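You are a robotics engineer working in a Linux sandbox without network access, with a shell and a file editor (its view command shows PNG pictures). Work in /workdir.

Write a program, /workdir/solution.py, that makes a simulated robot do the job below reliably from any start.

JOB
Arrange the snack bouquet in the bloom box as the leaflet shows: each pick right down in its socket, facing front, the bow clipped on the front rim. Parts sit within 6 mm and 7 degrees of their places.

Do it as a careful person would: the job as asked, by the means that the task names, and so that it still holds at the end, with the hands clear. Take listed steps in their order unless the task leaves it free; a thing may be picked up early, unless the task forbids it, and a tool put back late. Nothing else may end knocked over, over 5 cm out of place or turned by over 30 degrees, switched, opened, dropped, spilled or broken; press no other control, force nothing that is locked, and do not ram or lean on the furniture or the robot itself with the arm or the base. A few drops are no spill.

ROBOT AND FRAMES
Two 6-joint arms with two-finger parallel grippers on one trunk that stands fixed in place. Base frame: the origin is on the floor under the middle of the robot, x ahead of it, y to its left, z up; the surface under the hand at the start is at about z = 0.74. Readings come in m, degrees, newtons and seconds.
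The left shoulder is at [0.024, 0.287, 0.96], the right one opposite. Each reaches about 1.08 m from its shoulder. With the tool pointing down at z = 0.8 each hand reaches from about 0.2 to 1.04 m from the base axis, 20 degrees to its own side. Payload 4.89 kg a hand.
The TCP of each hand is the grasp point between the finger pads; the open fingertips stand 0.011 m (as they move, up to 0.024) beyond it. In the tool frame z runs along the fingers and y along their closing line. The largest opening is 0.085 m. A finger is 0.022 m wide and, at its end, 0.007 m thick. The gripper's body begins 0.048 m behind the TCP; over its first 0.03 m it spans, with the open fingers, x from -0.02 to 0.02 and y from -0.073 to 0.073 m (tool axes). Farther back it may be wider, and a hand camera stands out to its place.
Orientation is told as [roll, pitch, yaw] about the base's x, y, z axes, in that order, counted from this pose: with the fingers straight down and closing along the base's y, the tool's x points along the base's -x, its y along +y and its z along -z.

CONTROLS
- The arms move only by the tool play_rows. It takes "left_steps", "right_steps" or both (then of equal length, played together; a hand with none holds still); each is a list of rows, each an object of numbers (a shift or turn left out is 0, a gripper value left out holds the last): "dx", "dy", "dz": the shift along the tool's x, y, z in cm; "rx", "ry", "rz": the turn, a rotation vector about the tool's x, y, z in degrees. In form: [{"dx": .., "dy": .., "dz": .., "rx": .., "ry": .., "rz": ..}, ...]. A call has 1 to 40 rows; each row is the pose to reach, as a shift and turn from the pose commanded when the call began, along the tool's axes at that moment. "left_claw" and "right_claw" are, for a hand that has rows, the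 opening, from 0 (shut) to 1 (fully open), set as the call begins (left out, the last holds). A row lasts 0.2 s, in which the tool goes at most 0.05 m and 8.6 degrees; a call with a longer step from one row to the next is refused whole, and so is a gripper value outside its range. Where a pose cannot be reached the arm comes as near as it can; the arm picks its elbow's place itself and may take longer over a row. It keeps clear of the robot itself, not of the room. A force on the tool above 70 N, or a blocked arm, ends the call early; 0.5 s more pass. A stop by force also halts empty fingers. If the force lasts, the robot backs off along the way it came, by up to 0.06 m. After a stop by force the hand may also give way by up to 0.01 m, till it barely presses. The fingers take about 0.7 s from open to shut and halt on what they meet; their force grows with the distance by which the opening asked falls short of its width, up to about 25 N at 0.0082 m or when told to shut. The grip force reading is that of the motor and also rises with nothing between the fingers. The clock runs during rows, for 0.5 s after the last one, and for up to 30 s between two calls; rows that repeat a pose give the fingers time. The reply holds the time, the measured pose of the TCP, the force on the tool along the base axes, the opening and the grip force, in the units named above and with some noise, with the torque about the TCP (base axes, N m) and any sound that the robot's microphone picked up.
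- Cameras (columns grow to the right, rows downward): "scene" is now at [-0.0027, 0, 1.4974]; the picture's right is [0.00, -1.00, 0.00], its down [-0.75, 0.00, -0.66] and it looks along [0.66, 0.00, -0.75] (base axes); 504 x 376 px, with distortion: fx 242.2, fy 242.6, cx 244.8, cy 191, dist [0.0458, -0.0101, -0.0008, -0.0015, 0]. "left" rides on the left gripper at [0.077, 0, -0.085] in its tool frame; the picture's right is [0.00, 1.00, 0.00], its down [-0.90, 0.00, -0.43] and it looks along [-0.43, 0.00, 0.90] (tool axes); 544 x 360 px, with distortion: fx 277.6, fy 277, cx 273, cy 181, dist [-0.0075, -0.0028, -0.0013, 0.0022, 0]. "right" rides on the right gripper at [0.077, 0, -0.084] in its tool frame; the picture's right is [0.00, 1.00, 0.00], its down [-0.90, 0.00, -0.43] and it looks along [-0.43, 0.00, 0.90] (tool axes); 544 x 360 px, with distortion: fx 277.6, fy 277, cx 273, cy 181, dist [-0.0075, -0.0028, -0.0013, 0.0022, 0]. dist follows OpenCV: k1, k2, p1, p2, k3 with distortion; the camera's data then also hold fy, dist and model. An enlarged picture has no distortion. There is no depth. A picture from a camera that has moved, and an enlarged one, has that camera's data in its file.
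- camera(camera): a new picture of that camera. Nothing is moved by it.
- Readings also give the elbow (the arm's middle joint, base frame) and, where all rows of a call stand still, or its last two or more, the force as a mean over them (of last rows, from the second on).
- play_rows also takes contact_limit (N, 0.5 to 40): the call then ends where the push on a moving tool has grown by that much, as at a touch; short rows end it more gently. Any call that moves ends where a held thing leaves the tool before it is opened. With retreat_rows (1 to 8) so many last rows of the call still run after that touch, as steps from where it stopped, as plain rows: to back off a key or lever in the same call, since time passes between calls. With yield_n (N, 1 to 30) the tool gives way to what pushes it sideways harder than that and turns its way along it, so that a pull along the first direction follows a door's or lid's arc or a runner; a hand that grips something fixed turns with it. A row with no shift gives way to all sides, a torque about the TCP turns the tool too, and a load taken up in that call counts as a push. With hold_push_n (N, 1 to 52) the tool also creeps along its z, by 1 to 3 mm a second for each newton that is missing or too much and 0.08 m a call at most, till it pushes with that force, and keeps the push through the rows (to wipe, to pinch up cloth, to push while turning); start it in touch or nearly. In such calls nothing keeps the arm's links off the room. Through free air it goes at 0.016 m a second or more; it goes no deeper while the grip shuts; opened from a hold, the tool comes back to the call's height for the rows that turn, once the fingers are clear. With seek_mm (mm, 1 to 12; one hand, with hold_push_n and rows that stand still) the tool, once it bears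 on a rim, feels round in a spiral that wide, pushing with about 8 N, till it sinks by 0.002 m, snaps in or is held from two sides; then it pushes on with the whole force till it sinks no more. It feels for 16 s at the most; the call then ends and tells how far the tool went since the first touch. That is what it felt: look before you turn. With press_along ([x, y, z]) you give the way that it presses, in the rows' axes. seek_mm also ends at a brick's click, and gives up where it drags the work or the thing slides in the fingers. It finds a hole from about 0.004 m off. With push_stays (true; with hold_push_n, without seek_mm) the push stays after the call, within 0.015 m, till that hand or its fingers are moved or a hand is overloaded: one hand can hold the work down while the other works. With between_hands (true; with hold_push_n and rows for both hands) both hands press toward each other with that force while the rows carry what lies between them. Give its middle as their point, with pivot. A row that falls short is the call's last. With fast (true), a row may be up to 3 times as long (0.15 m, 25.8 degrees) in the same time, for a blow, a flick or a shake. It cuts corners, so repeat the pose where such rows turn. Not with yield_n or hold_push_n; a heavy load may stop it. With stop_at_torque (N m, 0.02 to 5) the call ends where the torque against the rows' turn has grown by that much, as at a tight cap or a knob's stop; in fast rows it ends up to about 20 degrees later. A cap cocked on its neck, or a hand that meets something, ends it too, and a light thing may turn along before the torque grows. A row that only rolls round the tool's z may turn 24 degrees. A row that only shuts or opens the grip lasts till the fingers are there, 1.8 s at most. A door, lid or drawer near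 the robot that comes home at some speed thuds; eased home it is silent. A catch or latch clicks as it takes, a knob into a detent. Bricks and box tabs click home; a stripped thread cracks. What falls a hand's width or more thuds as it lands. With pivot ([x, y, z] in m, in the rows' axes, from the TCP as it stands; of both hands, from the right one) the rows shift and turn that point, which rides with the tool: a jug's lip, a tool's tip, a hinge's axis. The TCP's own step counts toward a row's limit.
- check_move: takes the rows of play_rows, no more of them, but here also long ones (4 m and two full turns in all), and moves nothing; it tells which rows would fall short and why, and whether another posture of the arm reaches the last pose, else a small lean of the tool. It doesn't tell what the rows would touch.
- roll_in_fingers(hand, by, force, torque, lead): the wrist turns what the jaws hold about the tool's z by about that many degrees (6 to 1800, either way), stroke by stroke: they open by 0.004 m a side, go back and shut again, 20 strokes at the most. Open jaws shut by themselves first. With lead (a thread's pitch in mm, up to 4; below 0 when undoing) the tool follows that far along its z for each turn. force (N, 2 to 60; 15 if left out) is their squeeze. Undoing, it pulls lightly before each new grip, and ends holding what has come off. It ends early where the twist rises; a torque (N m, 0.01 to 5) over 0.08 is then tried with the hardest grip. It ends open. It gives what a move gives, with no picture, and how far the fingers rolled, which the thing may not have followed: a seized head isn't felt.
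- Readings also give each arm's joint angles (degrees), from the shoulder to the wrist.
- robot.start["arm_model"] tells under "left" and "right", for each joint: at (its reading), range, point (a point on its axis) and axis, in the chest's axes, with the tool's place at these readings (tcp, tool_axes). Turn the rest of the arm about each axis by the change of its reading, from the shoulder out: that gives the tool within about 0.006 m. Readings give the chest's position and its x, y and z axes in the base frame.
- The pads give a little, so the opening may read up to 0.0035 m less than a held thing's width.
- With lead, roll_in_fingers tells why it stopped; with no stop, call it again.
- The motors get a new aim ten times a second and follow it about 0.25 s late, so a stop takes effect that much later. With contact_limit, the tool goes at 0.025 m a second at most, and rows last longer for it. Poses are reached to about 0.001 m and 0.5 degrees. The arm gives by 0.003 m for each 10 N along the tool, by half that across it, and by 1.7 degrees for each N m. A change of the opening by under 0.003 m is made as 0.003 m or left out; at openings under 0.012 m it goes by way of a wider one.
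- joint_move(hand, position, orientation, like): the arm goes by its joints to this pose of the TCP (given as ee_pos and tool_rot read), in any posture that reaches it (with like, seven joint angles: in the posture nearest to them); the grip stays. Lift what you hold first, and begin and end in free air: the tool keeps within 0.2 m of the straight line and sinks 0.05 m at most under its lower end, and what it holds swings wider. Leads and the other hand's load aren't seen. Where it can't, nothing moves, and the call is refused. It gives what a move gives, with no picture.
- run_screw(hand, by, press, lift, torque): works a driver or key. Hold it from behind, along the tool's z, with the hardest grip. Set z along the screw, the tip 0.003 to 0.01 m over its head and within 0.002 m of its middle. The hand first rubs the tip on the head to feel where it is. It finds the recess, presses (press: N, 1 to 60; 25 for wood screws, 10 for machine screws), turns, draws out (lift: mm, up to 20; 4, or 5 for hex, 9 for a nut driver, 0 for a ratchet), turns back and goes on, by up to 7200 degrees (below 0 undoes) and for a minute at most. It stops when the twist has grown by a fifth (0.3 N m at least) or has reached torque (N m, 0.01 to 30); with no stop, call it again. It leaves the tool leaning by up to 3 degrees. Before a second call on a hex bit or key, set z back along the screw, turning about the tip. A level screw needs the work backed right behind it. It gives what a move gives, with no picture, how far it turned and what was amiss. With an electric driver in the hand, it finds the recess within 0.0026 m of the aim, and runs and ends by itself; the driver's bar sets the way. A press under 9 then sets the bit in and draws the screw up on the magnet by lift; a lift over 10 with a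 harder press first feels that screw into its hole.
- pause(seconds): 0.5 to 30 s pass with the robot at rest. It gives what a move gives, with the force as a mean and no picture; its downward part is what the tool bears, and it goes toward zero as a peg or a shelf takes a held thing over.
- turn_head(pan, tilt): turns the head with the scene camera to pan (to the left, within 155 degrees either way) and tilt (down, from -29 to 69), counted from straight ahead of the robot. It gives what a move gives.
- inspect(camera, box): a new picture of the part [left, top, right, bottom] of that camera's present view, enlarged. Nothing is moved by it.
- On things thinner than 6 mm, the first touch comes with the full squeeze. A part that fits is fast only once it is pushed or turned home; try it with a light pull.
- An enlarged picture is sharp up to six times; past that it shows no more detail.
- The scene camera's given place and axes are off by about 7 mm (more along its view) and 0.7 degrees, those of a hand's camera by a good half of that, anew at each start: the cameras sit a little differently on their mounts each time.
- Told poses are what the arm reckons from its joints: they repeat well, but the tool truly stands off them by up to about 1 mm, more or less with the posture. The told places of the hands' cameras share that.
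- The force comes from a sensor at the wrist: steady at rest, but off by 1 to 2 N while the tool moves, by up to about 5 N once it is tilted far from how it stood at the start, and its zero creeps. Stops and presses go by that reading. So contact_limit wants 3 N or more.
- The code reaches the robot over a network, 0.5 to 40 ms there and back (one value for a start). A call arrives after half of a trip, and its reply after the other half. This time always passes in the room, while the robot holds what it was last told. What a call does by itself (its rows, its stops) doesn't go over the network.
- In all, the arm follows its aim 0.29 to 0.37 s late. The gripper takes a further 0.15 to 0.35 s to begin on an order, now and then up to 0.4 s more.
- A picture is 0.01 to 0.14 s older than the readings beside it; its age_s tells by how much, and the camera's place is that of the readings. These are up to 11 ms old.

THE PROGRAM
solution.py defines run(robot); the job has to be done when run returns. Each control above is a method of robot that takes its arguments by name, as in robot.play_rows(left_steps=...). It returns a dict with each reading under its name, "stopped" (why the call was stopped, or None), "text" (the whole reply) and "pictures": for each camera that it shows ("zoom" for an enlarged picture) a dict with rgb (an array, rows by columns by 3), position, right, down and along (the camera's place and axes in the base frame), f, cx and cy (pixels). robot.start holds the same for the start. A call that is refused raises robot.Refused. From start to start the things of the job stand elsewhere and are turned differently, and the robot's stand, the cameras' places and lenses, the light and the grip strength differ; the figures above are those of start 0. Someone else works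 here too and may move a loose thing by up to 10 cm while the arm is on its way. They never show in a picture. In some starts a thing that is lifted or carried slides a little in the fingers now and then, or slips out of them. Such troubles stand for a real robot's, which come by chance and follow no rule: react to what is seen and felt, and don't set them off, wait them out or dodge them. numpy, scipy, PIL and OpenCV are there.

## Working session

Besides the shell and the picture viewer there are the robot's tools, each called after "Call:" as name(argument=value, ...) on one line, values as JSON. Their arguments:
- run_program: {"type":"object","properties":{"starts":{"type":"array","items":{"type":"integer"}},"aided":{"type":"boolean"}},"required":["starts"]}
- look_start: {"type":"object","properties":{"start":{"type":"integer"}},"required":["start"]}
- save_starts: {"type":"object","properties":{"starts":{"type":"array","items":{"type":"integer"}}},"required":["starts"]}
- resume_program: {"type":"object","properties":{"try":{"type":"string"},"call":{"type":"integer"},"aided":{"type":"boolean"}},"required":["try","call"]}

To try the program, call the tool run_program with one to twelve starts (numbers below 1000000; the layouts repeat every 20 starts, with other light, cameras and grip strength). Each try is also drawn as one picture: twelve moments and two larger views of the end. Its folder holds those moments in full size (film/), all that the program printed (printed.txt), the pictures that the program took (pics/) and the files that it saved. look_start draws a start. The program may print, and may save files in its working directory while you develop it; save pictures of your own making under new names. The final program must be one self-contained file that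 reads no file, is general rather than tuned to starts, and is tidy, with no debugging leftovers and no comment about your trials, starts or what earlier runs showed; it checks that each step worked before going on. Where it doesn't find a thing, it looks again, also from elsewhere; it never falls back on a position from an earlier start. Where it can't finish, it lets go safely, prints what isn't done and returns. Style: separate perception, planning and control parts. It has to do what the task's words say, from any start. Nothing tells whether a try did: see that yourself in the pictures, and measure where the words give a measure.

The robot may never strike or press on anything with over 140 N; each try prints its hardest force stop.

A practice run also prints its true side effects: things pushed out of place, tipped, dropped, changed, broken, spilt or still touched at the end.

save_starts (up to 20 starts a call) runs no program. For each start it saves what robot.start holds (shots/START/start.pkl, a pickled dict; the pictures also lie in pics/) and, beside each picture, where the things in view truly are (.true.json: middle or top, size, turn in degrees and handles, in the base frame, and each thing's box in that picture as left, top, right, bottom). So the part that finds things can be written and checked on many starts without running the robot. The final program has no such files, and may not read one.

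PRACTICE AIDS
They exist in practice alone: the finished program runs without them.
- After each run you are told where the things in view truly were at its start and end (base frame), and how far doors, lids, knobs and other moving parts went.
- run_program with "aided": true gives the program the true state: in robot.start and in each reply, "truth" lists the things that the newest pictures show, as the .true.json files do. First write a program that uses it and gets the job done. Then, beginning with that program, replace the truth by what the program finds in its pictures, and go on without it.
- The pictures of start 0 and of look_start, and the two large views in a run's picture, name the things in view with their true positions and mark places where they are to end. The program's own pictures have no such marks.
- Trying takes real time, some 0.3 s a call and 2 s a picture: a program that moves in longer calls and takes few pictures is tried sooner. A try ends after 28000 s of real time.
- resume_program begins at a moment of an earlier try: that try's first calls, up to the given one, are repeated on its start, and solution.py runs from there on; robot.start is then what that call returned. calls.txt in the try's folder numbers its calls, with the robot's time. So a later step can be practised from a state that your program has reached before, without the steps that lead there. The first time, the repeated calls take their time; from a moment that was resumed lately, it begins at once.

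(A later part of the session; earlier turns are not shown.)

Call:
run_program(starts=[156,157,158,159,160,161,162,163,164,165,166,167])

```text
start 156: the program ran to its end; ended at 2186 s after 900 calls; force stops 0; side effects: none; picture: runs/052_start156/film.png
truly, at the start (base frame, m): bloom box middle [0.582, 0.037, 0.774], turned -18.0 degrees; pink daisy pick middle [0.446, -0.289, 0.801], turned -75.0 degrees; white daisy pick middle [0.479, -0.181, 0.801], turned -75.0 degrees; white daisy pick middle [0.504, -0.273, 0.801], turned -75.0 degrees; pink daisy pick middle [0.553, -0.161, 0.771], turned 112.0 degrees; owl pick middle [0.601, -0.148, 0.828], turned -75.0 degrees; greeting pick middle [0.568, -0.256, 0.823], turned -75.0 degrees; owl pick middle [0.626, -0.24, 0.828], turned -75.0 degrees; coconut pick middle [0.591, 0.324, 0.76], turned 133.0 degrees; wafer pick middle [0.576, 0.279, 0.848], turned -82.0 degrees; wafer pick middle [0.59, 0.184, 0.848], turned -82.0 degrees; coconut pick middle [0.531, 0.175, 0.837], turned -82.0 degrees; money pick middle [0.639, 0.288, 0.874], turned -82.0 degrees; money pick middle [0.653, 0.193, 0.874], turned -82.0 degrees; money pick middle [0.699, 0.296, 0.874], turned -82.0 degrees; clip-on bow middle [0.423, -0.196, 0.786], turned -75.0 degrees
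truly, at the end (base frame, m): bloom box middle [0.579, 0.038, 0.774], turned -18.0 degrees; pink daisy pick middle [0.495, 0.017, 0.821], turned -16.0 degrees; white daisy pick middle [0.542, 0.002, 0.824], turned -15.0 degrees; white daisy pick middle [0.589, -0.013, 0.823], turned -15.0 degrees; pink daisy pick middle [0.635, -0.028, 0.821], turned -22.0 degrees; owl pick middle [0.636, 0.005, 0.847], turned -18.0 degrees; greeting pick middle [0.575, 0.025, 0.845], turned -18.0 degrees; owl pick middle [0.513, 0.045, 0.848], turned -18.0 degrees; coconut pick middle [0.676, 0.014, 0.852], turned -17.0 degrees; wafer pick middle [0.544, 0.057, 0.87], turned -19.0 degrees; wafer pick middle [0.618, 0.033, 0.869], turned -19.0 degrees; coconut pick middle [0.486, 0.075, 0.852], turned -18.0 degrees; money pick middle [0.513, 0.1, 0.891], turned -19.0 degrees; money pick middle [0.591, 0.074, 0.896], turned -18.0 degrees; money pick middle [0.669, 0.049, 0.89], turned -18.0 degrees; clip-on bow middle [0.56, -0.02, 0.794], turned -19.0 degrees
Trouble: the fingers did not close on the pink daisy.
Trouble: the fingers did not close on the coconut.
Trouble: the coconut has slid in the fingers.
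Trouble: stopped in row 20 (left hand): the held thing left the tool; the commanded pose is now the measured one.
Trouble: the coconut has slid too far in the fingers.
Trouble: the coconut did not go into its seat.
Trouble: the money did not go into its seat.

start 157: the program ran to its end; ended at 2158 s after 876 calls; force stops 0; side effects: none; picture: runs/052_start157/film.png
truly, at the start (base frame, m): bloom box middle [0.714, 0.047, 0.774], turned 7.0 degrees; pink daisy pick middle [0.635, -0.232, 0.801], turned -91.0 degrees; white daisy pick middle [0.698, -0.137, 0.801], turned -91.0 degrees; white daisy pick middle [0.695, -0.233, 0.801], turned -91.0 degrees; pink daisy pick middle [0.758, -0.139, 0.801], turned -91.0 degrees; owl pick middle [0.823, -0.14, 0.828], turned -91.0 degrees; greeting pick middle [0.761, -0.235, 0.823], turned -91.0 degrees; owl pick middle [0.821, -0.236, 0.828], turned -91.0 degrees; coconut pick middle [0.519, 0.269, 0.837], turned -78.0 degrees; wafer pick middle [0.578, 0.281, 0.848], turned -78.0 degrees; wafer pick middle [0.597, 0.187, 0.848], turned -78.0 degrees; coconut pick middle [0.538, 0.175, 0.837], turned -78.0 degrees; money pick middle [0.64, 0.294, 0.874], turned -78.0 degrees; money pick middle [0.659, 0.2, 0.874], turned -78.0 degrees; money pick middle [0.699, 0.306, 0.874], turned -78.0 degrees; clip-on bow middle [0.639, -0.136, 0.786], turned -91.0 degrees
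truly, at the end (base frame, m): bloom box middle [0.712, 0.049, 0.774], turned 6.0 degrees; pink daisy pick middle [0.644, -0.005, 0.821], turned 9.0 degrees; white daisy pick middle [0.692, 0.001, 0.823], turned 3.0 degrees; white daisy pick middle [0.742, 0.006, 0.823], turned 8.0 degrees; pink daisy pick middle [0.79, 0.011, 0.821], turned 7.0 degrees; owl pick middle [0.778, 0.042, 0.847], turned 5.0 degrees; greeting pick middle [0.714, 0.035, 0.845], turned 6.0 degrees; owl pick middle [0.649, 0.028, 0.847], turned 7.0 degrees; coconut pick middle [0.612, 0.046, 0.852], turned 6.0 degrees; wafer pick middle [0.673, 0.052, 0.869], turned 6.0 degrees; wafer pick middle [0.749, 0.06, 0.869], turned 4.0 degrees; coconut pick middle [0.81, 0.067, 0.852], turned 6.0 degrees; money pick middle [0.626, 0.078, 0.89], turned 6.0 degrees; money pick middle [0.708, 0.087, 0.896], turned 5.0 degrees; money pick middle [0.79, 0.095, 0.89], turned 6.0 degrees; clip-on bow middle [0.719, -0.012, 0.795], turned 6.0 degrees
Trouble: stopped in row 16 (right hand): the held thing left the tool; the commanded pose is now the measured one.
Trouble: stopped in row 13 (right hand): the held thing left the tool; the commanded pose is now the measured one.
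Trouble: stopped in row 6 (left hand): the held thing left the tool; the commanded pose is now the measured one.
Trouble: the wafer has slid in the fingers.

start 158: the program ran to its end; ended at 2076 s after 850 calls; force stops 0; side effects: none; picture: runs/052_start158/film.png
truly, at the start (base frame, m): bloom box middle [0.585, -0.068, 0.774], turned -88.0 degrees; pink daisy pick middle [0.528, -0.38, 0.801], turned -91.0 degrees; white daisy pick middle [0.589, -0.285, 0.801], turned -91.0 degrees; white daisy pick middle [0.588, -0.381, 0.801], turned -91.0 degrees; pink daisy pick middle [0.649, -0.286, 0.801], turned -91.0 degrees; owl pick middle [0.714, -0.286, 0.828], turned -91.0 degrees; greeting pick middle [0.654, -0.382, 0.823], turned -91.0 degrees; owl pick middle [0.713, -0.382, 0.828], turned -91.0 degrees; coconut pick middle [0.514, 0.208, 0.837], turned -88.0 degrees; wafer pick middle [0.573, 0.21, 0.848], turned -88.0 degrees; wafer pick middle [0.576, 0.114, 0.848], turned -88.0 degrees; coconut pick middle [0.517, 0.112, 0.837], turned -88.0 degrees; money pick middle [0.637, 0.211, 0.874], turned -88.0 degrees; money pick middle [0.64, 0.116, 0.874], turned -88.0 degrees; money pick middle [0.697, 0.213, 0.874], turned -88.0 degrees; clip-on bow middle [0.53, -0.284, 0.786], turned -91.0 degrees
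truly, at the end (base frame, m): bloom box middle [0.586, -0.069, 0.774], turned -88.0 degrees; pink daisy pick middle [0.538, 0.003, 0.821], turned -86.0 degrees; white daisy pick middle [0.539, -0.045, 0.823], turned -90.0 degrees; white daisy pick middle [0.541, -0.095, 0.823], turned -89.0 degrees; pink daisy pick middle [0.543, -0.144, 0.821], turned -86.0 degrees; owl pick middle [0.575, -0.134, 0.847], turned -89.0 degrees; greeting pick middle [0.572, -0.069, 0.845], turned -86.0 degrees; owl pick middle [0.57, -0.004, 0.847], turned -87.0 degrees; coconut pick middle [0.59, 0.031, 0.852], turned -90.0 degrees; wafer pick middle [0.592, -0.03, 0.869], turned -89.0 degrees; wafer pick middle [0.595, -0.107, 0.869], turned -90.0 degrees; coconut pick middle [0.598, -0.168, 0.852], turned -86.0 degrees; money pick middle [0.621, 0.015, 0.89], turned -89.0 degrees; money pick middle [0.624, -0.067, 0.896], turned -89.0 degrees; money pick middle [0.627, -0.15, 0.89], turned -89.0 degrees; clip-on bow middle [0.525, -0.072, 0.794], turned -88.0 degrees
Trouble: stopped in row 6 (right hand): the held thing left the tool; the commanded pose is now the measured one.
Trouble: stopped in row 4 (right hand): the held thing left the tool; the commanded pose is now the measured one.
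Trouble: the pink daisy did not go into its seat.
Trouble: stopped in row 7 (right hand): the held thing left the tool; the commanded pose is now the measured one.

start 159: the program ran to its end; ended at 2286 s after 909 calls; force stops 1, the hardest at 70 N; side effects: none; picture: runs/052_start159/film.png
truly, at the start (base frame, m): bloom box middle [0.561, 0.147, 0.774], turned 150.0 degrees; pink daisy pick middle [0.415, -0.165, 0.801], turned -95.0 degrees; white daisy pick middle [0.484, -0.074, 0.801], turned -95.0 degrees; white daisy pick middle [0.475, -0.17, 0.801], turned -95.0 degrees; pink daisy pick middle [0.543, -0.08, 0.801], turned -95.0 degrees; owl pick middle [0.609, -0.086, 0.828], turned -95.0 degrees; greeting pick middle [0.541, -0.176, 0.823], turned -95.0 degrees; owl pick middle [0.6, -0.181, 0.828], turned -95.0 degrees; coconut pick middle [0.516, 0.42, 0.837], turned -93.0 degrees; wafer pick middle [0.576, 0.418, 0.848], turned -93.0 degrees; wafer pick middle [0.571, 0.321, 0.848], turned -93.0 degrees; coconut pick middle [0.534, 0.379, 0.761], turned -79.0 degrees; money pick middle [0.64, 0.415, 0.874], turned -93.0 degrees; money pick middle [0.635, 0.319, 0.874], turned -93.0 degrees; money pick middle [0.7, 0.412, 0.874], turned -93.0 degrees; clip-on bow middle [0.425, -0.069, 0.786], turned -95.0 degrees
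truly, at the end (base frame, m): bloom box middle [0.505, 0.214, 0.774], turned 172.0 degrees; pink daisy pick middle [0.584, 0.249, 0.821], turned 172.0 degrees; white daisy pick middle [0.537, 0.255, 0.824], turned 168.0 degrees; white daisy pick middle [0.486, 0.262, 0.824], turned 177.0 degrees; pink daisy pick middle [0.439, 0.269, 0.821], turned 170.0 degrees; owl pick middle [0.443, 0.236, 0.847], turned 173.0 degrees; greeting pick middle [0.507, 0.227, 0.845], turned 172.0 degrees; owl pick middle [0.572, 0.219, 0.847], turned 172.0 degrees; coconut pick middle [0.603, 0.193, 0.852], turned 172.0 degrees; wafer pick middle [0.543, 0.201, 0.869], turned 176.0 degrees; wafer pick middle [0.466, 0.212, 0.869], turned 172.0 degrees; coconut pick middle [0.406, 0.22, 0.852], turned 173.0 degrees; money pick middle [0.582, 0.165, 0.89], turned 172.0 degrees; money pick middle [0.5, 0.176, 0.896], turned 172.0 degrees; money pick middle [0.419, 0.186, 0.89], turned 171.0 degrees; wafer snack box middle [0.52, -0.507, 0.777], turned -90.0 degrees
Trouble: stopped in row 6 (right hand): the held thing left the tool; the commanded pose is now the measured one.
Trouble: the fingers met something on their way to the pink daisy.
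Trouble: the greeting has slid in the fingers.
Trouble: the fingers did not close on the coconut.
Trouble: the money did not go into its seat.
Trouble: stopped in row 18 (left hand): the held thing left the tool; the commanded pose is now the measured one.
Trouble: the bloom box is not where it was.
Trouble: stopped in row 5 (left hand): the force on the tool passed its limit at 70 N (the readings are from after the stop); the commanded pose is now the measured one.

start 160: the program ran to its end; ended at 1941 s after 804 calls; force stops 0; side effects: none; picture: runs/052_start160/film.png
truly, at the start (base frame, m): bloom box middle [0.691, -0.006, 0.774], turned 39.0 degrees; pink daisy pick middle [0.834, -0.244, 0.801], turned -31.0 degrees; white daisy pick middle [0.783, -0.143, 0.801], turned -31.0 degrees; white daisy pick middle [0.865, -0.192, 0.801], turned -31.0 degrees; pink daisy pick middle [0.814, -0.092, 0.801], turned -31.0 degrees; owl pick middle [0.848, -0.035, 0.828], turned -31.0 degrees; greeting pick middle [0.899, -0.136, 0.823], turned -31.0 degrees; owl pick middle [0.93, -0.085, 0.828], turned -31.0 degrees; coconut pick middle [0.422, 0.168, 0.837], turned -73.0 degrees; wafer pick middle [0.479, 0.186, 0.848], turned -73.0 degrees; wafer pick middle [0.507, 0.094, 0.848], turned -73.0 degrees; coconut pick middle [0.437, 0.039, 0.763], turned 55.0 degrees; money pick middle [0.54, 0.205, 0.874], turned -73.0 degrees; money pick middle [0.569, 0.113, 0.874], turned -73.0 degrees; money pick middle [0.597, 0.223, 0.874], turned -73.0 degrees; clip-on bow middle [0.752, -0.193, 0.786], turned -31.0 degrees
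truly, at the end (base frame, m): bloom box middle [0.688, -0.006, 0.774], turned 38.0 degrees; pink daisy pick middle [0.658, -0.087, 0.821], turned 41.0 degrees; white daisy pick middle [0.696, -0.057, 0.823], turned 34.0 degrees; white daisy pick middle [0.736, -0.026, 0.823], turned 41.0 degrees; pink daisy pick middle [0.774, 0.005, 0.821], turned 42.0 degrees; owl pick middle [0.646, -0.056, 0.848], turned 38.0 degrees; greeting pick middle [0.697, -0.016, 0.845], turned 39.0 degrees; owl pick middle [0.747, 0.024, 0.847], turned 38.0 degrees; coconut pick middle [0.605, -0.061, 0.852], turned 38.0 degrees; wafer pick middle [0.653, -0.024, 0.869], turned 38.0 degrees; wafer pick middle [0.714, 0.024, 0.869], turned 38.0 degrees; coconut pick middle [0.761, 0.062, 0.852], turned 39.0 degrees; money pick middle [0.599, -0.026, 0.89], turned 37.0 degrees; money pick middle [0.728, 0.075, 0.89], turned 38.0 degrees; money pick middle [0.664, 0.024, 0.896], turned 38.0 degrees; clip-on bow middle [0.726, -0.053, 0.795], turned 38.0 degrees
Trouble: the pink daisy did not go into its seat.
Trouble: the fingers did not close on the coconut.
Trouble: the coconut did not go into its seat.

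start 161: the program ran to its end; ended at 2171 s after 906 calls; force stops 0; side effects: none; picture: runs/052_start161/film.png
truly, at the start (base frame, m): bloom box middle [0.611, 0.036, 0.774], turned -59.0 degrees; pink daisy pick middle [0.463, -0.254, 0.801], turned -122.0 degrees; white daisy pick middle [0.565, -0.205, 0.801], turned -122.0 degrees; white daisy pick middle [0.537, -0.293, 0.762], turned 19.0 degrees; pink daisy pick middle [0.615, -0.237, 0.801], turned -122.0 degrees; owl pick middle [0.671, -0.272, 0.828], turned -122.0 degrees; greeting pick middle [0.569, -0.321, 0.823], turned -122.0 degrees; owl pick middle [0.619, -0.353, 0.828], turned -122.0 degrees; coconut pick middle [0.566, 0.335, 0.837], turned -91.0 degrees; wafer pick middle [0.626, 0.335, 0.848], turned -91.0 degrees; wafer pick middle [0.625, 0.239, 0.848], turned -91.0 degrees; coconut pick middle [0.565, 0.239, 0.837], turned -91.0 degrees; money pick middle [0.69, 0.334, 0.874], turned -91.0 degrees; money pick middle [0.689, 0.238, 0.874], turned -91.0 degrees; money pick middle [0.75, 0.334, 0.874], turned -91.0 degrees; clip-on bow middle [0.515, -0.173, 0.786], turned -122.0 degrees
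truly, at the end (base frame, m): bloom box middle [0.61, 0.037, 0.774], turned -59.0 degrees; pink daisy pick middle [0.533, 0.077, 0.821], turned -62.0 degrees; white daisy pick middle [0.558, 0.035, 0.824], turned -57.0 degrees; white daisy pick middle [0.584, -0.008, 0.824], turned -56.0 degrees; pink daisy pick middle [0.609, -0.049, 0.821], turned -62.0 degrees; owl pick middle [0.632, -0.025, 0.848], turned -60.0 degrees; greeting pick middle [0.598, 0.031, 0.845], turned -59.0 degrees; owl pick middle [0.565, 0.086, 0.848], turned -60.0 degrees; coconut pick middle [0.565, 0.127, 0.852], turned -60.0 degrees; wafer pick middle [0.597, 0.075, 0.87], turned -60.0 degrees; wafer pick middle [0.637, 0.007, 0.87], turned -56.0 degrees; coconut pick middle [0.668, -0.045, 0.851], turned -56.0 degrees; money pick middle [0.602, 0.129, 0.89], turned -59.0 degrees; money pick middle [0.644, 0.057, 0.896], turned -58.0 degrees; money pick middle [0.687, -0.014, 0.89], turned -58.0 degrees; clip-on bow middle [0.558, 0.004, 0.794], turned -59.0 degrees
Trouble: the fingers did not close on the white daisy.
Trouble: the coconut did not go into its seat.
Trouble: the coconut did not go into its seat.
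Trouble: stopped in row 6 (left hand): the held thing left the tool; the commanded pose is now the measured one.
Trouble: the coconut has slid in the fingers.
Trouble: the money did not go into its seat.
Trouble: the money did not go into its seat.
Trouble: the money did not go into its seat.
Trouble: the money did not go into its seat.

start 162: the program ran to its end; ended at 2609 s after 1036 calls; force stops 0; side effects: none; picture: runs/052_start162/film.png
truly, at the start (base frame, m): bloom box middle [0.561, -0.045, 0.774], turned -62.0 degrees; pink daisy pick middle [0.545, -0.305, 0.801], turned -104.0 degrees; white daisy pick middle [0.627, -0.227, 0.801], turned -104.0 degrees; white daisy pick middle [0.629, -0.319, 0.762], turned 17.0 degrees; pink daisy pick middle [0.677, -0.23, 0.762], turned 158.0 degrees; owl pick middle [0.749, -0.258, 0.828], turned -104.0 degrees; greeting pick middle [0.667, -0.336, 0.823], turned -104.0 degrees; owl pick middle [0.725, -0.351, 0.828], turned -104.0 degrees; coconut pick middle [0.429, 0.215, 0.837], turned -86.0 degrees; wafer pick middle [0.489, 0.218, 0.848], turned -86.0 degrees; wafer pick middle [0.495, 0.123, 0.848], turned -86.0 degrees; coconut pick middle [0.435, 0.119, 0.837], turned -86.0 degrees; money pick middle [0.553, 0.222, 0.874], turned -86.0 degrees; money pick middle [0.559, 0.126, 0.874], turned -86.0 degrees; money pick middle [0.613, 0.226, 0.874], turned -86.0 degrees; clip-on bow middle [0.571, -0.212, 0.786], turned -104.0 degrees
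truly, at the end (base frame, m): bloom box middle [0.56, -0.045, 0.774], turned -62.0 degrees; pink daisy pick middle [0.485, -0.001, 0.821], turned -65.0 degrees; white daisy pick middle [0.508, -0.044, 0.823], turned -64.0 degrees; white daisy pick middle [0.532, -0.088, 0.823], turned -63.0 degrees; pink daisy pick middle [0.555, -0.131, 0.821], turned -64.0 degrees; owl pick middle [0.579, -0.108, 0.847], turned -62.0 degrees; greeting pick middle [0.548, -0.051, 0.845], turned -61.0 degrees; owl pick middle [0.518, 0.006, 0.847], turned -61.0 degrees; coconut pick middle [0.519, 0.047, 0.851], turned -64.0 degrees; wafer pick middle [0.548, -0.006, 0.869], turned -63.0 degrees; wafer pick middle [0.585, -0.076, 0.869], turned -59.0 degrees; coconut pick middle [0.614, -0.129, 0.851], turned -58.0 degrees; money pick middle [0.595, -0.026, 0.896], turned -61.0 degrees; money pick middle [0.555, 0.048, 0.89], turned -64.0 degrees; money pick middle [0.633, -0.1, 0.89], turned -58.0 degrees; clip-on bow middle [0.506, -0.074, 0.796], turned -61.0 degrees
Trouble: the fingers did not close on the white daisy.
Trouble: the fingers did not close on the pink daisy.
Trouble: the white daisy is not where it lay.
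Trouble: stopped in row 25 (left hand): the arm was blocked (forearm on something outside); the commanded pose is now the measured one.
Trouble: stopped in row 23 (left hand): the arm was blocked (forearm on something outside); the commanded pose is now the measured one.
Trouble: no way to pass the white daisy from hand to hand.
Trouble: no way to pass the white daisy from hand to hand.
Trouble: the money did not go into its seat.
Trouble: the money did not go into its seat.
Trouble: stopped in row 11 (left hand): the held thing left the tool; the commanded pose is now the measured one.

start 163: the program ran to its end; ended at 2403 s after 974 calls; force stops 0; side effects: none; picture: runs/052_start163/film.png
truly, at the start (base frame, m): bloom box middle [0.668, -0.049, 0.774], turned -117.0 degrees; pink daisy pick middle [0.584, -0.402, 0.801], turned -98.0 degrees; white daisy pick middle [0.657, -0.316, 0.801], turned -98.0 degrees; white daisy pick middle [0.644, -0.411, 0.801], turned -98.0 degrees; pink daisy pick middle [0.71, -0.335, 0.762], turned -124.0 degrees; owl pick middle [0.782, -0.333, 0.828], turned -98.0 degrees; greeting pick middle [0.709, -0.42, 0.823], turned -98.0 degrees; owl pick middle [0.768, -0.428, 0.828], turned -98.0 degrees; coconut pick middle [0.538, 0.271, 0.757], turned 147.0 degrees; wafer pick middle [0.574, 0.226, 0.848], turned -86.0 degrees; wafer pick middle [0.58, 0.13, 0.848], turned -86.0 degrees; coconut pick middle [0.521, 0.126, 0.837], turned -86.0 degrees; money pick middle [0.638, 0.23, 0.874], turned -86.0 degrees; money pick middle [0.644, 0.134, 0.874], turned -86.0 degrees; money pick middle [0.698, 0.234, 0.874], turned -86.0 degrees; clip-on bow middle [0.599, -0.307, 0.786], turned -98.0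 degrees
truly, at the end (base frame, m): bloom box middle [0.669, -0.05, 0.774], turned -116.0 degrees; pink daisy pick middle [0.661, 0.036, 0.821], turned -117.0 degrees; white daisy pick middle [0.639, -0.008, 0.823], turned -118.0 degrees; white daisy pick middle [0.617, -0.053, 0.823], turned -114.0 degrees; pink daisy pick middle [0.596, -0.096, 0.821], turned -115.0 degrees; owl pick middle [0.628, -0.102, 0.847], turned -115.0 degrees; greeting pick middle [0.657, -0.044, 0.845], turned -115.0 degrees; owl pick middle [0.685, 0.014, 0.847], turned -115.0 degrees; coconut pick middle [0.633, -0.143, 0.852], turned -115.0 degrees; wafer pick middle [0.693, -0.018, 0.869], turned -117.0 degrees; wafer pick middle [0.659, -0.088, 0.869], turned -117.0 degrees; coconut pick middle [0.72, 0.036, 0.852], turned -118.0 degrees; money pick middle [0.74, 0.007, 0.89], turned -116.0 degrees; money pick middle [0.704, -0.067, 0.896], turned -115.0 degrees; money pick middle [0.668, -0.141, 0.89], turned -116.0 degrees; clip-on bow middle [0.615, -0.023, 0.794], turned -116.0 degrees
Trouble: the fingers did not close on the pink daisy.
Trouble: the pink daisy is not where it lay.
Trouble: the fingers met something on their way to the pink daisy.
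Trouble: the fingers met something on their way to the pink daisy.
Trouble: no way to pass the pink daisy from hand to hand.
Trouble: no way to pass the pink daisy from hand to hand.
Trouble: the fingers did not close on the coconut.
Trouble: the snack rack is not where it was.
Trouble: no place to look from.
Trouble: no place to look from.
Trouble: no place to look from.
Trouble: no place to look from.
Trouble: no place to look from.
Trouble: no place to look from.
Trouble: no place to look from.
Trouble: no place to look from.

start 164: the program ran to its end; ended at 1806 s after 761 calls; force stops 0; side effects: none; picture: runs/052_start164/film.png
truly, at the start (base frame, m): bloom box middle [0.746, 0.079, 0.774], turned -84.0 degrees; pink daisy pick middle [0.608, -0.233, 0.801], turned -90.0 degrees; white daisy pick middle [0.668, -0.137, 0.801], turned -90.0 degrees; white daisy pick middle [0.668, -0.233, 0.801], turned -90.0 degrees; pink daisy pick middle [0.717, -0.159, 0.762], turned -146.0 degrees; owl pick middle [0.794, -0.138, 0.828], turned -90.0 degrees; greeting pick middle [0.734, -0.234, 0.823], turned -90.0 degrees; owl pick middle [0.793, -0.234, 0.828], turned -90.0 degrees; coconut pick middle [0.546, 0.381, 0.837], turned -96.0 degrees; wafer pick middle [0.605, 0.375, 0.848], turned -96.0 degrees; wafer pick middle [0.596, 0.28, 0.848], turned -96.0 degrees; coconut pick middle [0.537, 0.286, 0.837], turned -96.0 degrees; money pick middle [0.669, 0.369, 0.874], turned -96.0 degrees; money pick middle [0.66, 0.273, 0.874], turned -96.0 degrees; money pick middle [0.729, 0.363, 0.874], turned -96.0 degrees; clip-on bow middle [0.609, -0.137, 0.786], turned -90.0 degrees
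truly, at the end (base frame, m): bloom box middle [0.745, 0.078, 0.774], turned -84.0 degrees; pink daisy pick middle [0.692, 0.147, 0.821], turned -86.0 degrees; white daisy pick middle [0.697, 0.098, 0.823], turned -81.0 degrees; white daisy pick middle [0.703, 0.049, 0.823], turned -81.0 degrees; pink daisy pick middle [0.708, 0.0, 0.821], turned -84.0 degrees; owl pick middle [0.738, 0.012, 0.848], turned -84.0 degrees; greeting pick middle [0.732, 0.077, 0.845], turned -84.0 degrees; owl pick middle [0.725, 0.142, 0.847], turned -83.0 degrees; coconut pick middle [0.742, 0.178, 0.852], turned -85.0 degrees; wafer pick middle [0.749, 0.118, 0.869], turned -84.0 degrees; wafer pick middle [0.756, 0.041, 0.87], turned -85.0 degrees; coconut pick middle [0.763, -0.02, 0.852], turned -84.0 degrees; money pick middle [0.775, 0.165, 0.89], turned -85.0 degrees; money pick middle [0.783, 0.082, 0.896], turned -85.0 degrees; money pick middle [0.792, -0.001, 0.89], turned -85.0 degrees; clip-on bow middle [0.684, 0.073, 0.795], turned -83.0 degrees
Trouble: the fingers did not close on the pink daisy.
Trouble: the owl did not go into its seat.
Trouble: the owl did not go into its seat.

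start 165: the program ran to its end; ended at 1601 s after 651 calls; force stops 0; side effects: none; picture: runs/052_start165/film.png
truly, at the start (base frame, m): bloom box middle [0.53, -0.046, 0.774], turned -155.0 degrees; pink daisy pick middle [0.516, -0.292, 0.801], turned -97.0 degrees; white daisy pick middle [0.587, -0.203, 0.801], turned -97.0 degrees; white daisy pick middle [0.576, -0.299, 0.801], turned -97.0 degrees; pink daisy pick middle [0.646, -0.21, 0.801], turned -97.0 degrees; owl pick middle [0.712, -0.218, 0.828], turned -97.0 degrees; greeting pick middle [0.641, -0.306, 0.823], turned -97.0 degrees; owl pick middle [0.701, -0.313, 0.828], turned -97.0 degrees; coconut pick middle [0.455, 0.25, 0.837], turned -95.0 degrees; wafer pick middle [0.514, 0.245, 0.848], turned -95.0 degrees; wafer pick middle [0.506, 0.149, 0.848], turned -95.0 degrees; coconut pick middle [0.447, 0.154, 0.837], turned -95.0 degrees; money pick middle [0.578, 0.24, 0.874], turned -95.0 degrees; money pick middle [0.57, 0.144, 0.874], turned -95.0 degrees; money pick middle [0.638, 0.235, 0.874], turned -95.0 degrees; clip-on bow middle [0.529, -0.196, 0.786], turned -97.0 degrees
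truly, at the end (base frame, m): bloom box middle [0.529, -0.046, 0.774], turned -155.0 degrees; pink daisy pick middle [0.577, 0.026, 0.821], turned -155.0 degrees; white daisy pick middle [0.533, 0.006, 0.823], turned -155.0 degrees; white daisy pick middle [0.488, -0.015, 0.823], turned -157.0 degrees; pink daisy pick middle [0.443, -0.036, 0.821], turned -153.0 degrees; owl pick middle [0.465, -0.061, 0.848], turned -153.0 degrees; greeting pick middle [0.524, -0.034, 0.845], turned -154.0 degrees; owl pick middle [0.582, -0.007, 0.847], turned -155.0 degrees; coconut pick middle [0.623, -0.011, 0.852], turned -157.0 degrees; wafer pick middle [0.568, -0.037, 0.869], turned -156.0 degrees; wafer pick middle [0.497, -0.069, 0.869], turned -156.0 degrees; coconut pick middle [0.442, -0.095, 0.852], turned -154.0 degrees; money pick middle [0.62, -0.046, 0.89], turned -156.0 degrees; money pick middle [0.546, -0.08, 0.896], turned -157.0 degrees; money pick middle [0.471, -0.115, 0.891], turned -156.0 degrees; clip-on bow middle [0.504, 0.01, 0.795], turned -155.0 degrees

start 166: the program ran to its end; ended at 1946 s after 813 calls; force stops 0; side effects: none; picture: runs/052_start166/film.png
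truly, at the start (base frame, m): bloom box middle [0.655, -0.036, 0.774], turned -16.0 degrees; pink daisy pick middle [0.604, -0.315, 0.749], turned -144.0 degrees; white daisy pick middle [0.669, -0.199, 0.801], turned -78.0 degrees; white daisy pick middle [0.688, -0.293, 0.801], turned -78.0 degrees; pink daisy pick middle [0.728, -0.187, 0.801], turned -78.0 degrees; owl pick middle [0.792, -0.173, 0.828], turned -78.0 degrees; greeting pick middle [0.753, -0.279, 0.823], turned -78.0 degrees; owl pick middle [0.811, -0.267, 0.828], turned -78.0 degrees; coconut pick middle [0.461, 0.229, 0.837], turned -60.0 degrees; wafer pick middle [0.513, 0.259, 0.848], turned -60.0 degrees; wafer pick middle [0.561, 0.176, 0.848], turned -60.0 degrees; coconut pick middle [0.509, 0.146, 0.837], turned -60.0 degrees; money pick middle [0.568, 0.291, 0.874], turned -60.0 degrees; money pick middle [0.616, 0.207, 0.874], turned -60.0 degrees; money pick middle [0.62, 0.321, 0.874], turned -60.0 degrees; clip-on bow middle [0.611, -0.211, 0.786], turned -78.0 degrees
truly, at the end (base frame, m): bloom box middle [0.653, -0.035, 0.774], turned -17.0 degrees; pink daisy pick middle [0.71, -0.1, 0.821], turned -20.0 degrees; white daisy pick middle [0.616, -0.072, 0.823], turned -15.0 degrees; white daisy pick middle [0.663, -0.086, 0.823], turned -14.0 degrees; pink daisy pick middle [0.569, -0.057, 0.821], turned -19.0 degrees; owl pick middle [0.711, -0.067, 0.847], turned -16.0 degrees; greeting pick middle [0.649, -0.048, 0.845], turned -16.0 degrees; owl pick middle [0.587, -0.029, 0.847], turned -16.0 degrees; coconut pick middle [0.56, 0.001, 0.852], turned -20.0 degrees; wafer pick middle [0.617, -0.017, 0.869], turned -19.0 degrees; wafer pick middle [0.691, -0.04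, 0.869], turned -18.0 degrees; coconut pick middle [0.75, -0.057, 0.852], turned -16.0 degrees; money pick middle [0.585, 0.026, 0.89], turned -17.0 degrees; money pick middle [0.742, -0.023, 0.89], turned -18.0 degrees; money pick middle [0.663, 0.001, 0.896], turned -17.0 degrees; clip-on bow middle [0.636, -0.094, 0.795], turned -17.0 degrees
Trouble: the fingers did not close on the pink daisy.
Trouble: the fingers did not close on the pink daisy.
Trouble: stopped in row 4 (right hand): the held thing left the tool; the commanded pose is now the measured one.
Trouble: the fingers did not close on the pink daisy.
Trouble: the fingers did not close on the pink daisy.
Trouble: the money did not go into its seat.

start 167: the program ran to its end; ended at 1848 s after 764 calls; force stops 0; side effects: none; picture: runs/052_start167/film.png
truly, at the start (base frame, m): bloom box middle [0.625, 0.085, 0.774], turned -76.0 degrees; pink daisy pick middle [0.458, -0.212, 0.801], turned -104.0 degrees; white daisy pick middle [0.531, -0.135, 0.762], turned 0.0 degrees; white daisy pick middle [0.517, -0.227, 0.801], turned -104.0 degrees; pink daisy pick middle [0.596, -0.138, 0.762], turned 122.0 degrees; owl pick middle [0.662, -0.165, 0.828], turned -104.0 degrees; greeting pick middle [0.58, -0.243, 0.823], turned -104.0 degrees; owl pick middle [0.638, -0.258, 0.828], turned -104.0 degrees; coconut pick middle [0.538, 0.357, 0.837], turned -94.0 degrees; wafer pick middle [0.597, 0.352, 0.848], turned -94.0 degrees; wafer pick middle [0.59, 0.257, 0.848], turned -94.0 degrees; coconut pick middle [0.53, 0.261, 0.837], turned -94.0 degrees; money pick middle [0.661, 0.347, 0.874], turned -94.0 degrees; money pick middle [0.654, 0.252, 0.874], turned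 -94.0 degrees; money pick middle [0.721, 0.343, 0.874], turned -94.0 degrees; clip-on bow middle [0.483, -0.12, 0.786], turned -104.0 degrees
truly, at the end (base frame, m): bloom box middle [0.625, 0.085, 0.774], turned -76.0 degrees; pink daisy pick middle [0.563, 0.145, 0.821], turned -74.0 degrees; white daisy pick middle [0.587, 0.05, 0.823], turned -77.0 degrees; white daisy pick middle [0.575, 0.098, 0.823], turned -73.0 degrees; pink daisy pick middle [0.598, 0.003, 0.821], turned -78.0 degrees; owl pick middle [0.627, 0.019, 0.847], turned -75.0 degrees; greeting pick middle [0.612, 0.082, 0.845], turned -75.0 degrees; owl pick middle [0.596, 0.145, 0.847], turned -75.0 degrees; coconut pick middle [0.609, 0.183, 0.852], turned -75.0 degrees; wafer pick middle [0.623, 0.124, 0.869], turned -77.0 degrees; wafer pick middle [0.641, 0.049, 0.869], turned -78.0 degrees; coconut pick middle [0.656, -0.01, 0.852], turned -74.0 degrees; money pick middle [0.663, 0.094, 0.896], turned -77.0 degrees; money pick middle [0.643, 0.174, 0.89], turned -76.0 degrees; money pick middle [0.682, 0.014, 0.89], turned -79.0 degrees; clip-on bow middle [0.565, 0.071, 0.795], turned -78.0 degrees
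Trouble: the fingers did not close on the white daisy.
Trouble: the fingers did not close on the pink daisy.
Trouble: stopped in row 14 (left hand): the held thing left the tool; the commanded pose is now the measured one.
```

```bash
cd /workdir && cmp solution.py dev/solution_run052.py && echo same && ls runs | tail -14 && ls runs/052_start159 | head -20 && cat runs/052_start159/printed.txt | tail -40 && wc -l solution.py
```

```text
same
050_start96
051_start138
052_start156
052_start157
052_start158
052_start159
052_start160
052_start161
052_start162
052_start163
052_start164
052_start165
052_start166
052_start167
calls.txt
film
film.png
pics
printed.txt
solution.py
Trouble: stopped in row 6 (right hand): the held thing left the tool; the commanded pose is now the measured one.
Trouble: the fingers met something on their way to the pink daisy.
Trouble: the greeting has slid in the fingers.
Trouble: the fingers did not close on the coconut.
Trouble: the money did not go into its seat.
Trouble: stopped in row 18 (left hand): the held thing left the tool; the commanded pose is now the measured one.
Trouble: the bloom box is not where it was.
Trouble: stopped in row 5 (left hand): the force on the tool passed its limit at 70 N (the readings are from after the stop); the commanded pose is now the measured one.
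2252 solution.py
```

View /workdir/runs/052_start159/film.png

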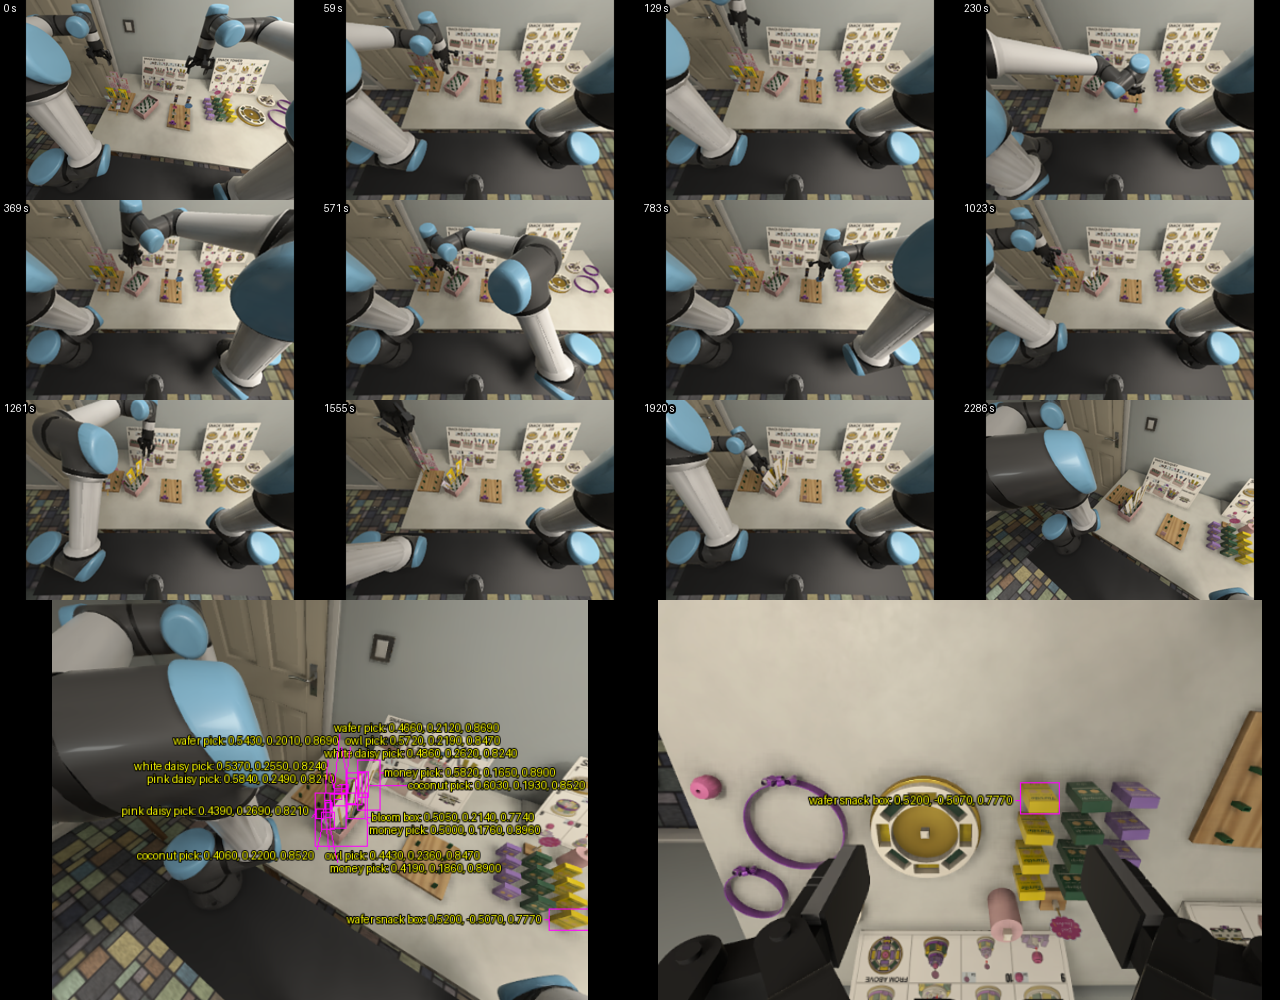

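```bash
cd /workdir && wc -l runs/052_start159/calls.txt && grep -n -i -E "stopped|left the tool|70 N" runs/052_start159/calls.txt | cut -c1-220 | head -40; cat dev/calls.py; cat dev/piclist.py; cat dev/sheet.py
```

```text
909 runs/052_start159/calls.txt
import sys,glob
d=glob.glob('/workdir/runs/'+sys.argv[1]+'*')[0]
L=[l.split() for l in open(d+'/calls.txt')]
for a,b in zip(sys.argv[2::2],sys.argv[3::2]):
    print(a,':',' '.join('%s%.1f'%({'play_rows':'r','pause':'P','inspect':'I','turn_head':'H'}[L[k][3]],float(L[k][1])-float(L[k-1][1])) for k in range(int(a)-1,int(b))))
import json,glob,re,sys
d=glob.glob('/workdir/runs/'+sys.argv[1]+'*')[0];a,b=map(float,sys.argv[2:4])
calls=[(int(l.split()[0]),float(l.split()[1]),l.split()[3]) for l in open(d+'/calls.txt')]
ins=[c for c in calls if c[2]=='inspect']
num=lambda f:int(re.findall(r'(\d+)_zoom',f)[0])
fs=sorted(glob.glob(d+'/pics/*_zoom.json'),key=num)
print(len(ins),len(fs));last=0
for f,c in zip(fs,ins):
    if a<c[1]<b:
        j=json.load(open(f)); print('p%d c%d(+%d) %.0fs'%(num(f),c[0],c[0]-last,c[1]),' '.join('%.2f'%v for v in j['position']),end=' | ')
    last=c[0]
"""sheet.py RUN n n n ... : contact sheet of pics -> v.png"""
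import sys,cv2,numpy as np,glob
d=glob.glob('/workdir/runs/'+sys.argv[1]+'*')[0]
ims=[]
for n in sys.argv[2:]:
    im=cv2.imread(glob.glob(f'{d}/pics/{int(n):03d}_*.png')[0]); im=cv2.resize(im,(480,318),interpolation=cv2.INTER_AREA)
    cv2.putText(im,n,(5,22),0,0.7,(0,255,255),2); ims.append(im)
while len(ims)%4: ims.append(ims[0]*0)
cv2.imwrite('/workdir/v.png',np.vstack([np.hstack(ims[i:i+4]) for i in range(0,len(ims),4)]))
```

```bash
cd /workdir && python3 dev/piclist.py 052_start159 1850 2300
```

```text
212 212
p808 c746(+2) 1855s 0.64 -0.05 1.13 | p811 c749(+3) 1867s 0.44 -0.07 0.95 | p812 c750(+1) 1867s 0.44 -0.07 0.95 | p822 c760(+10) 1900s 0.49 -0.17 1.04 | p824 c762(+2) 1903s 0.31 -0.19 1.04 | p826 c764(+2) 1904s 0.37 0.03 1.02 | p833 c770(+6) 1920s 0.59 0.21 0.96 | p835 c772(+2) 1922s 0.60 0.21 0.93 | p845 c782(+10) 1947s 0.74 0.28 1.13 | p847 c784(+2) 1952s 0.43 0.28 1.13 | p849 c786(+2) 1958s 0.74 0.10 1.13 | p852 c789(+3) 1970s 0.76 0.24 1.05 | p854 c791(+2) 1973s 0.58 0.42 1.10 | p856 c793(+2) 1976s 0.43 0.35 1.10 | p858 c795(+2) 1981s 0.73 0.23 1.00 | p860 c797(+2) 1984s 0.70 0.38 1.10 | p862 c799(+2) 1990s 0.53 0.14 1.10 | p869 c806(+7) 2009s 0.59 0.23 0.95 | p873 c810(+4) 2014s -0.01 0.02 1.50 | p877 c813(+3) 2024s 0.59 0.04 1.19 | p879 c815(+2) 2027s 0.47 0.09 1.19 | p881 c817(+2) 2031s 0.53 0.25 1.19 | p888 c824(+7) 2070s 0.57 0.02 1.04 | p891 c827(+3) 2075s 0.54 0.24 1.09 | p893 c829(+2) 2076s 0.36 0.13 1.02 | p898 c834(+5) 2096s 0.51 0.39 0.96 | p900 c836(+2) 2098s 0.51 0.35 0.93 | p918 c853(+17) 2138s 0.61 0.41 1.10 | p930 c865(+12) 2176s -0.01 0.03 1.50 | p933 c868(+3) 2184s 0.60 0.27 1.19 | p935 c870(+2) 2191s 0.41 0.16 1.19 | p937 c872(+2) 2193s 0.48 0.11 1.19 | p940 c875(+3) 2200s -0.01 -0.02 1.50 | p942 c877(+2) 2205s 0.55 -0.22 1.17 | p944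 c879(+2) 2208s 0.44 -0.19 1.17 | p946 c881(+2) 2212s 0.49 -0.01 1.17 | p949 c884(+3) 2219s -0.02 0.04 1.50 | p951 c886(+2) 2223s 0.57 0.49 1.17 | p953 c888(+2) 2228s 0.52 0.31 1.17 | p955 c890(+2) 2230s 0.63 0.28 1.17 | p958 c893(+3) 2238s 0.61 0.41 1.10 | p968 c902(+9) 2268s 0.70 0.29 1.08 | p970 c904(+2) 2273s 0.34 0.40 1.15 | p972 c906(+2) 2275s 0.28 0.30 1.15 | p974 c908(+2) 2280s 0.63 0.03 1.15 | 
```

```bash
cd /workdir && python3 dev/sheet.py 052_start159 898 900 918 951 958 968 970 972
```

```text
(no output)
```

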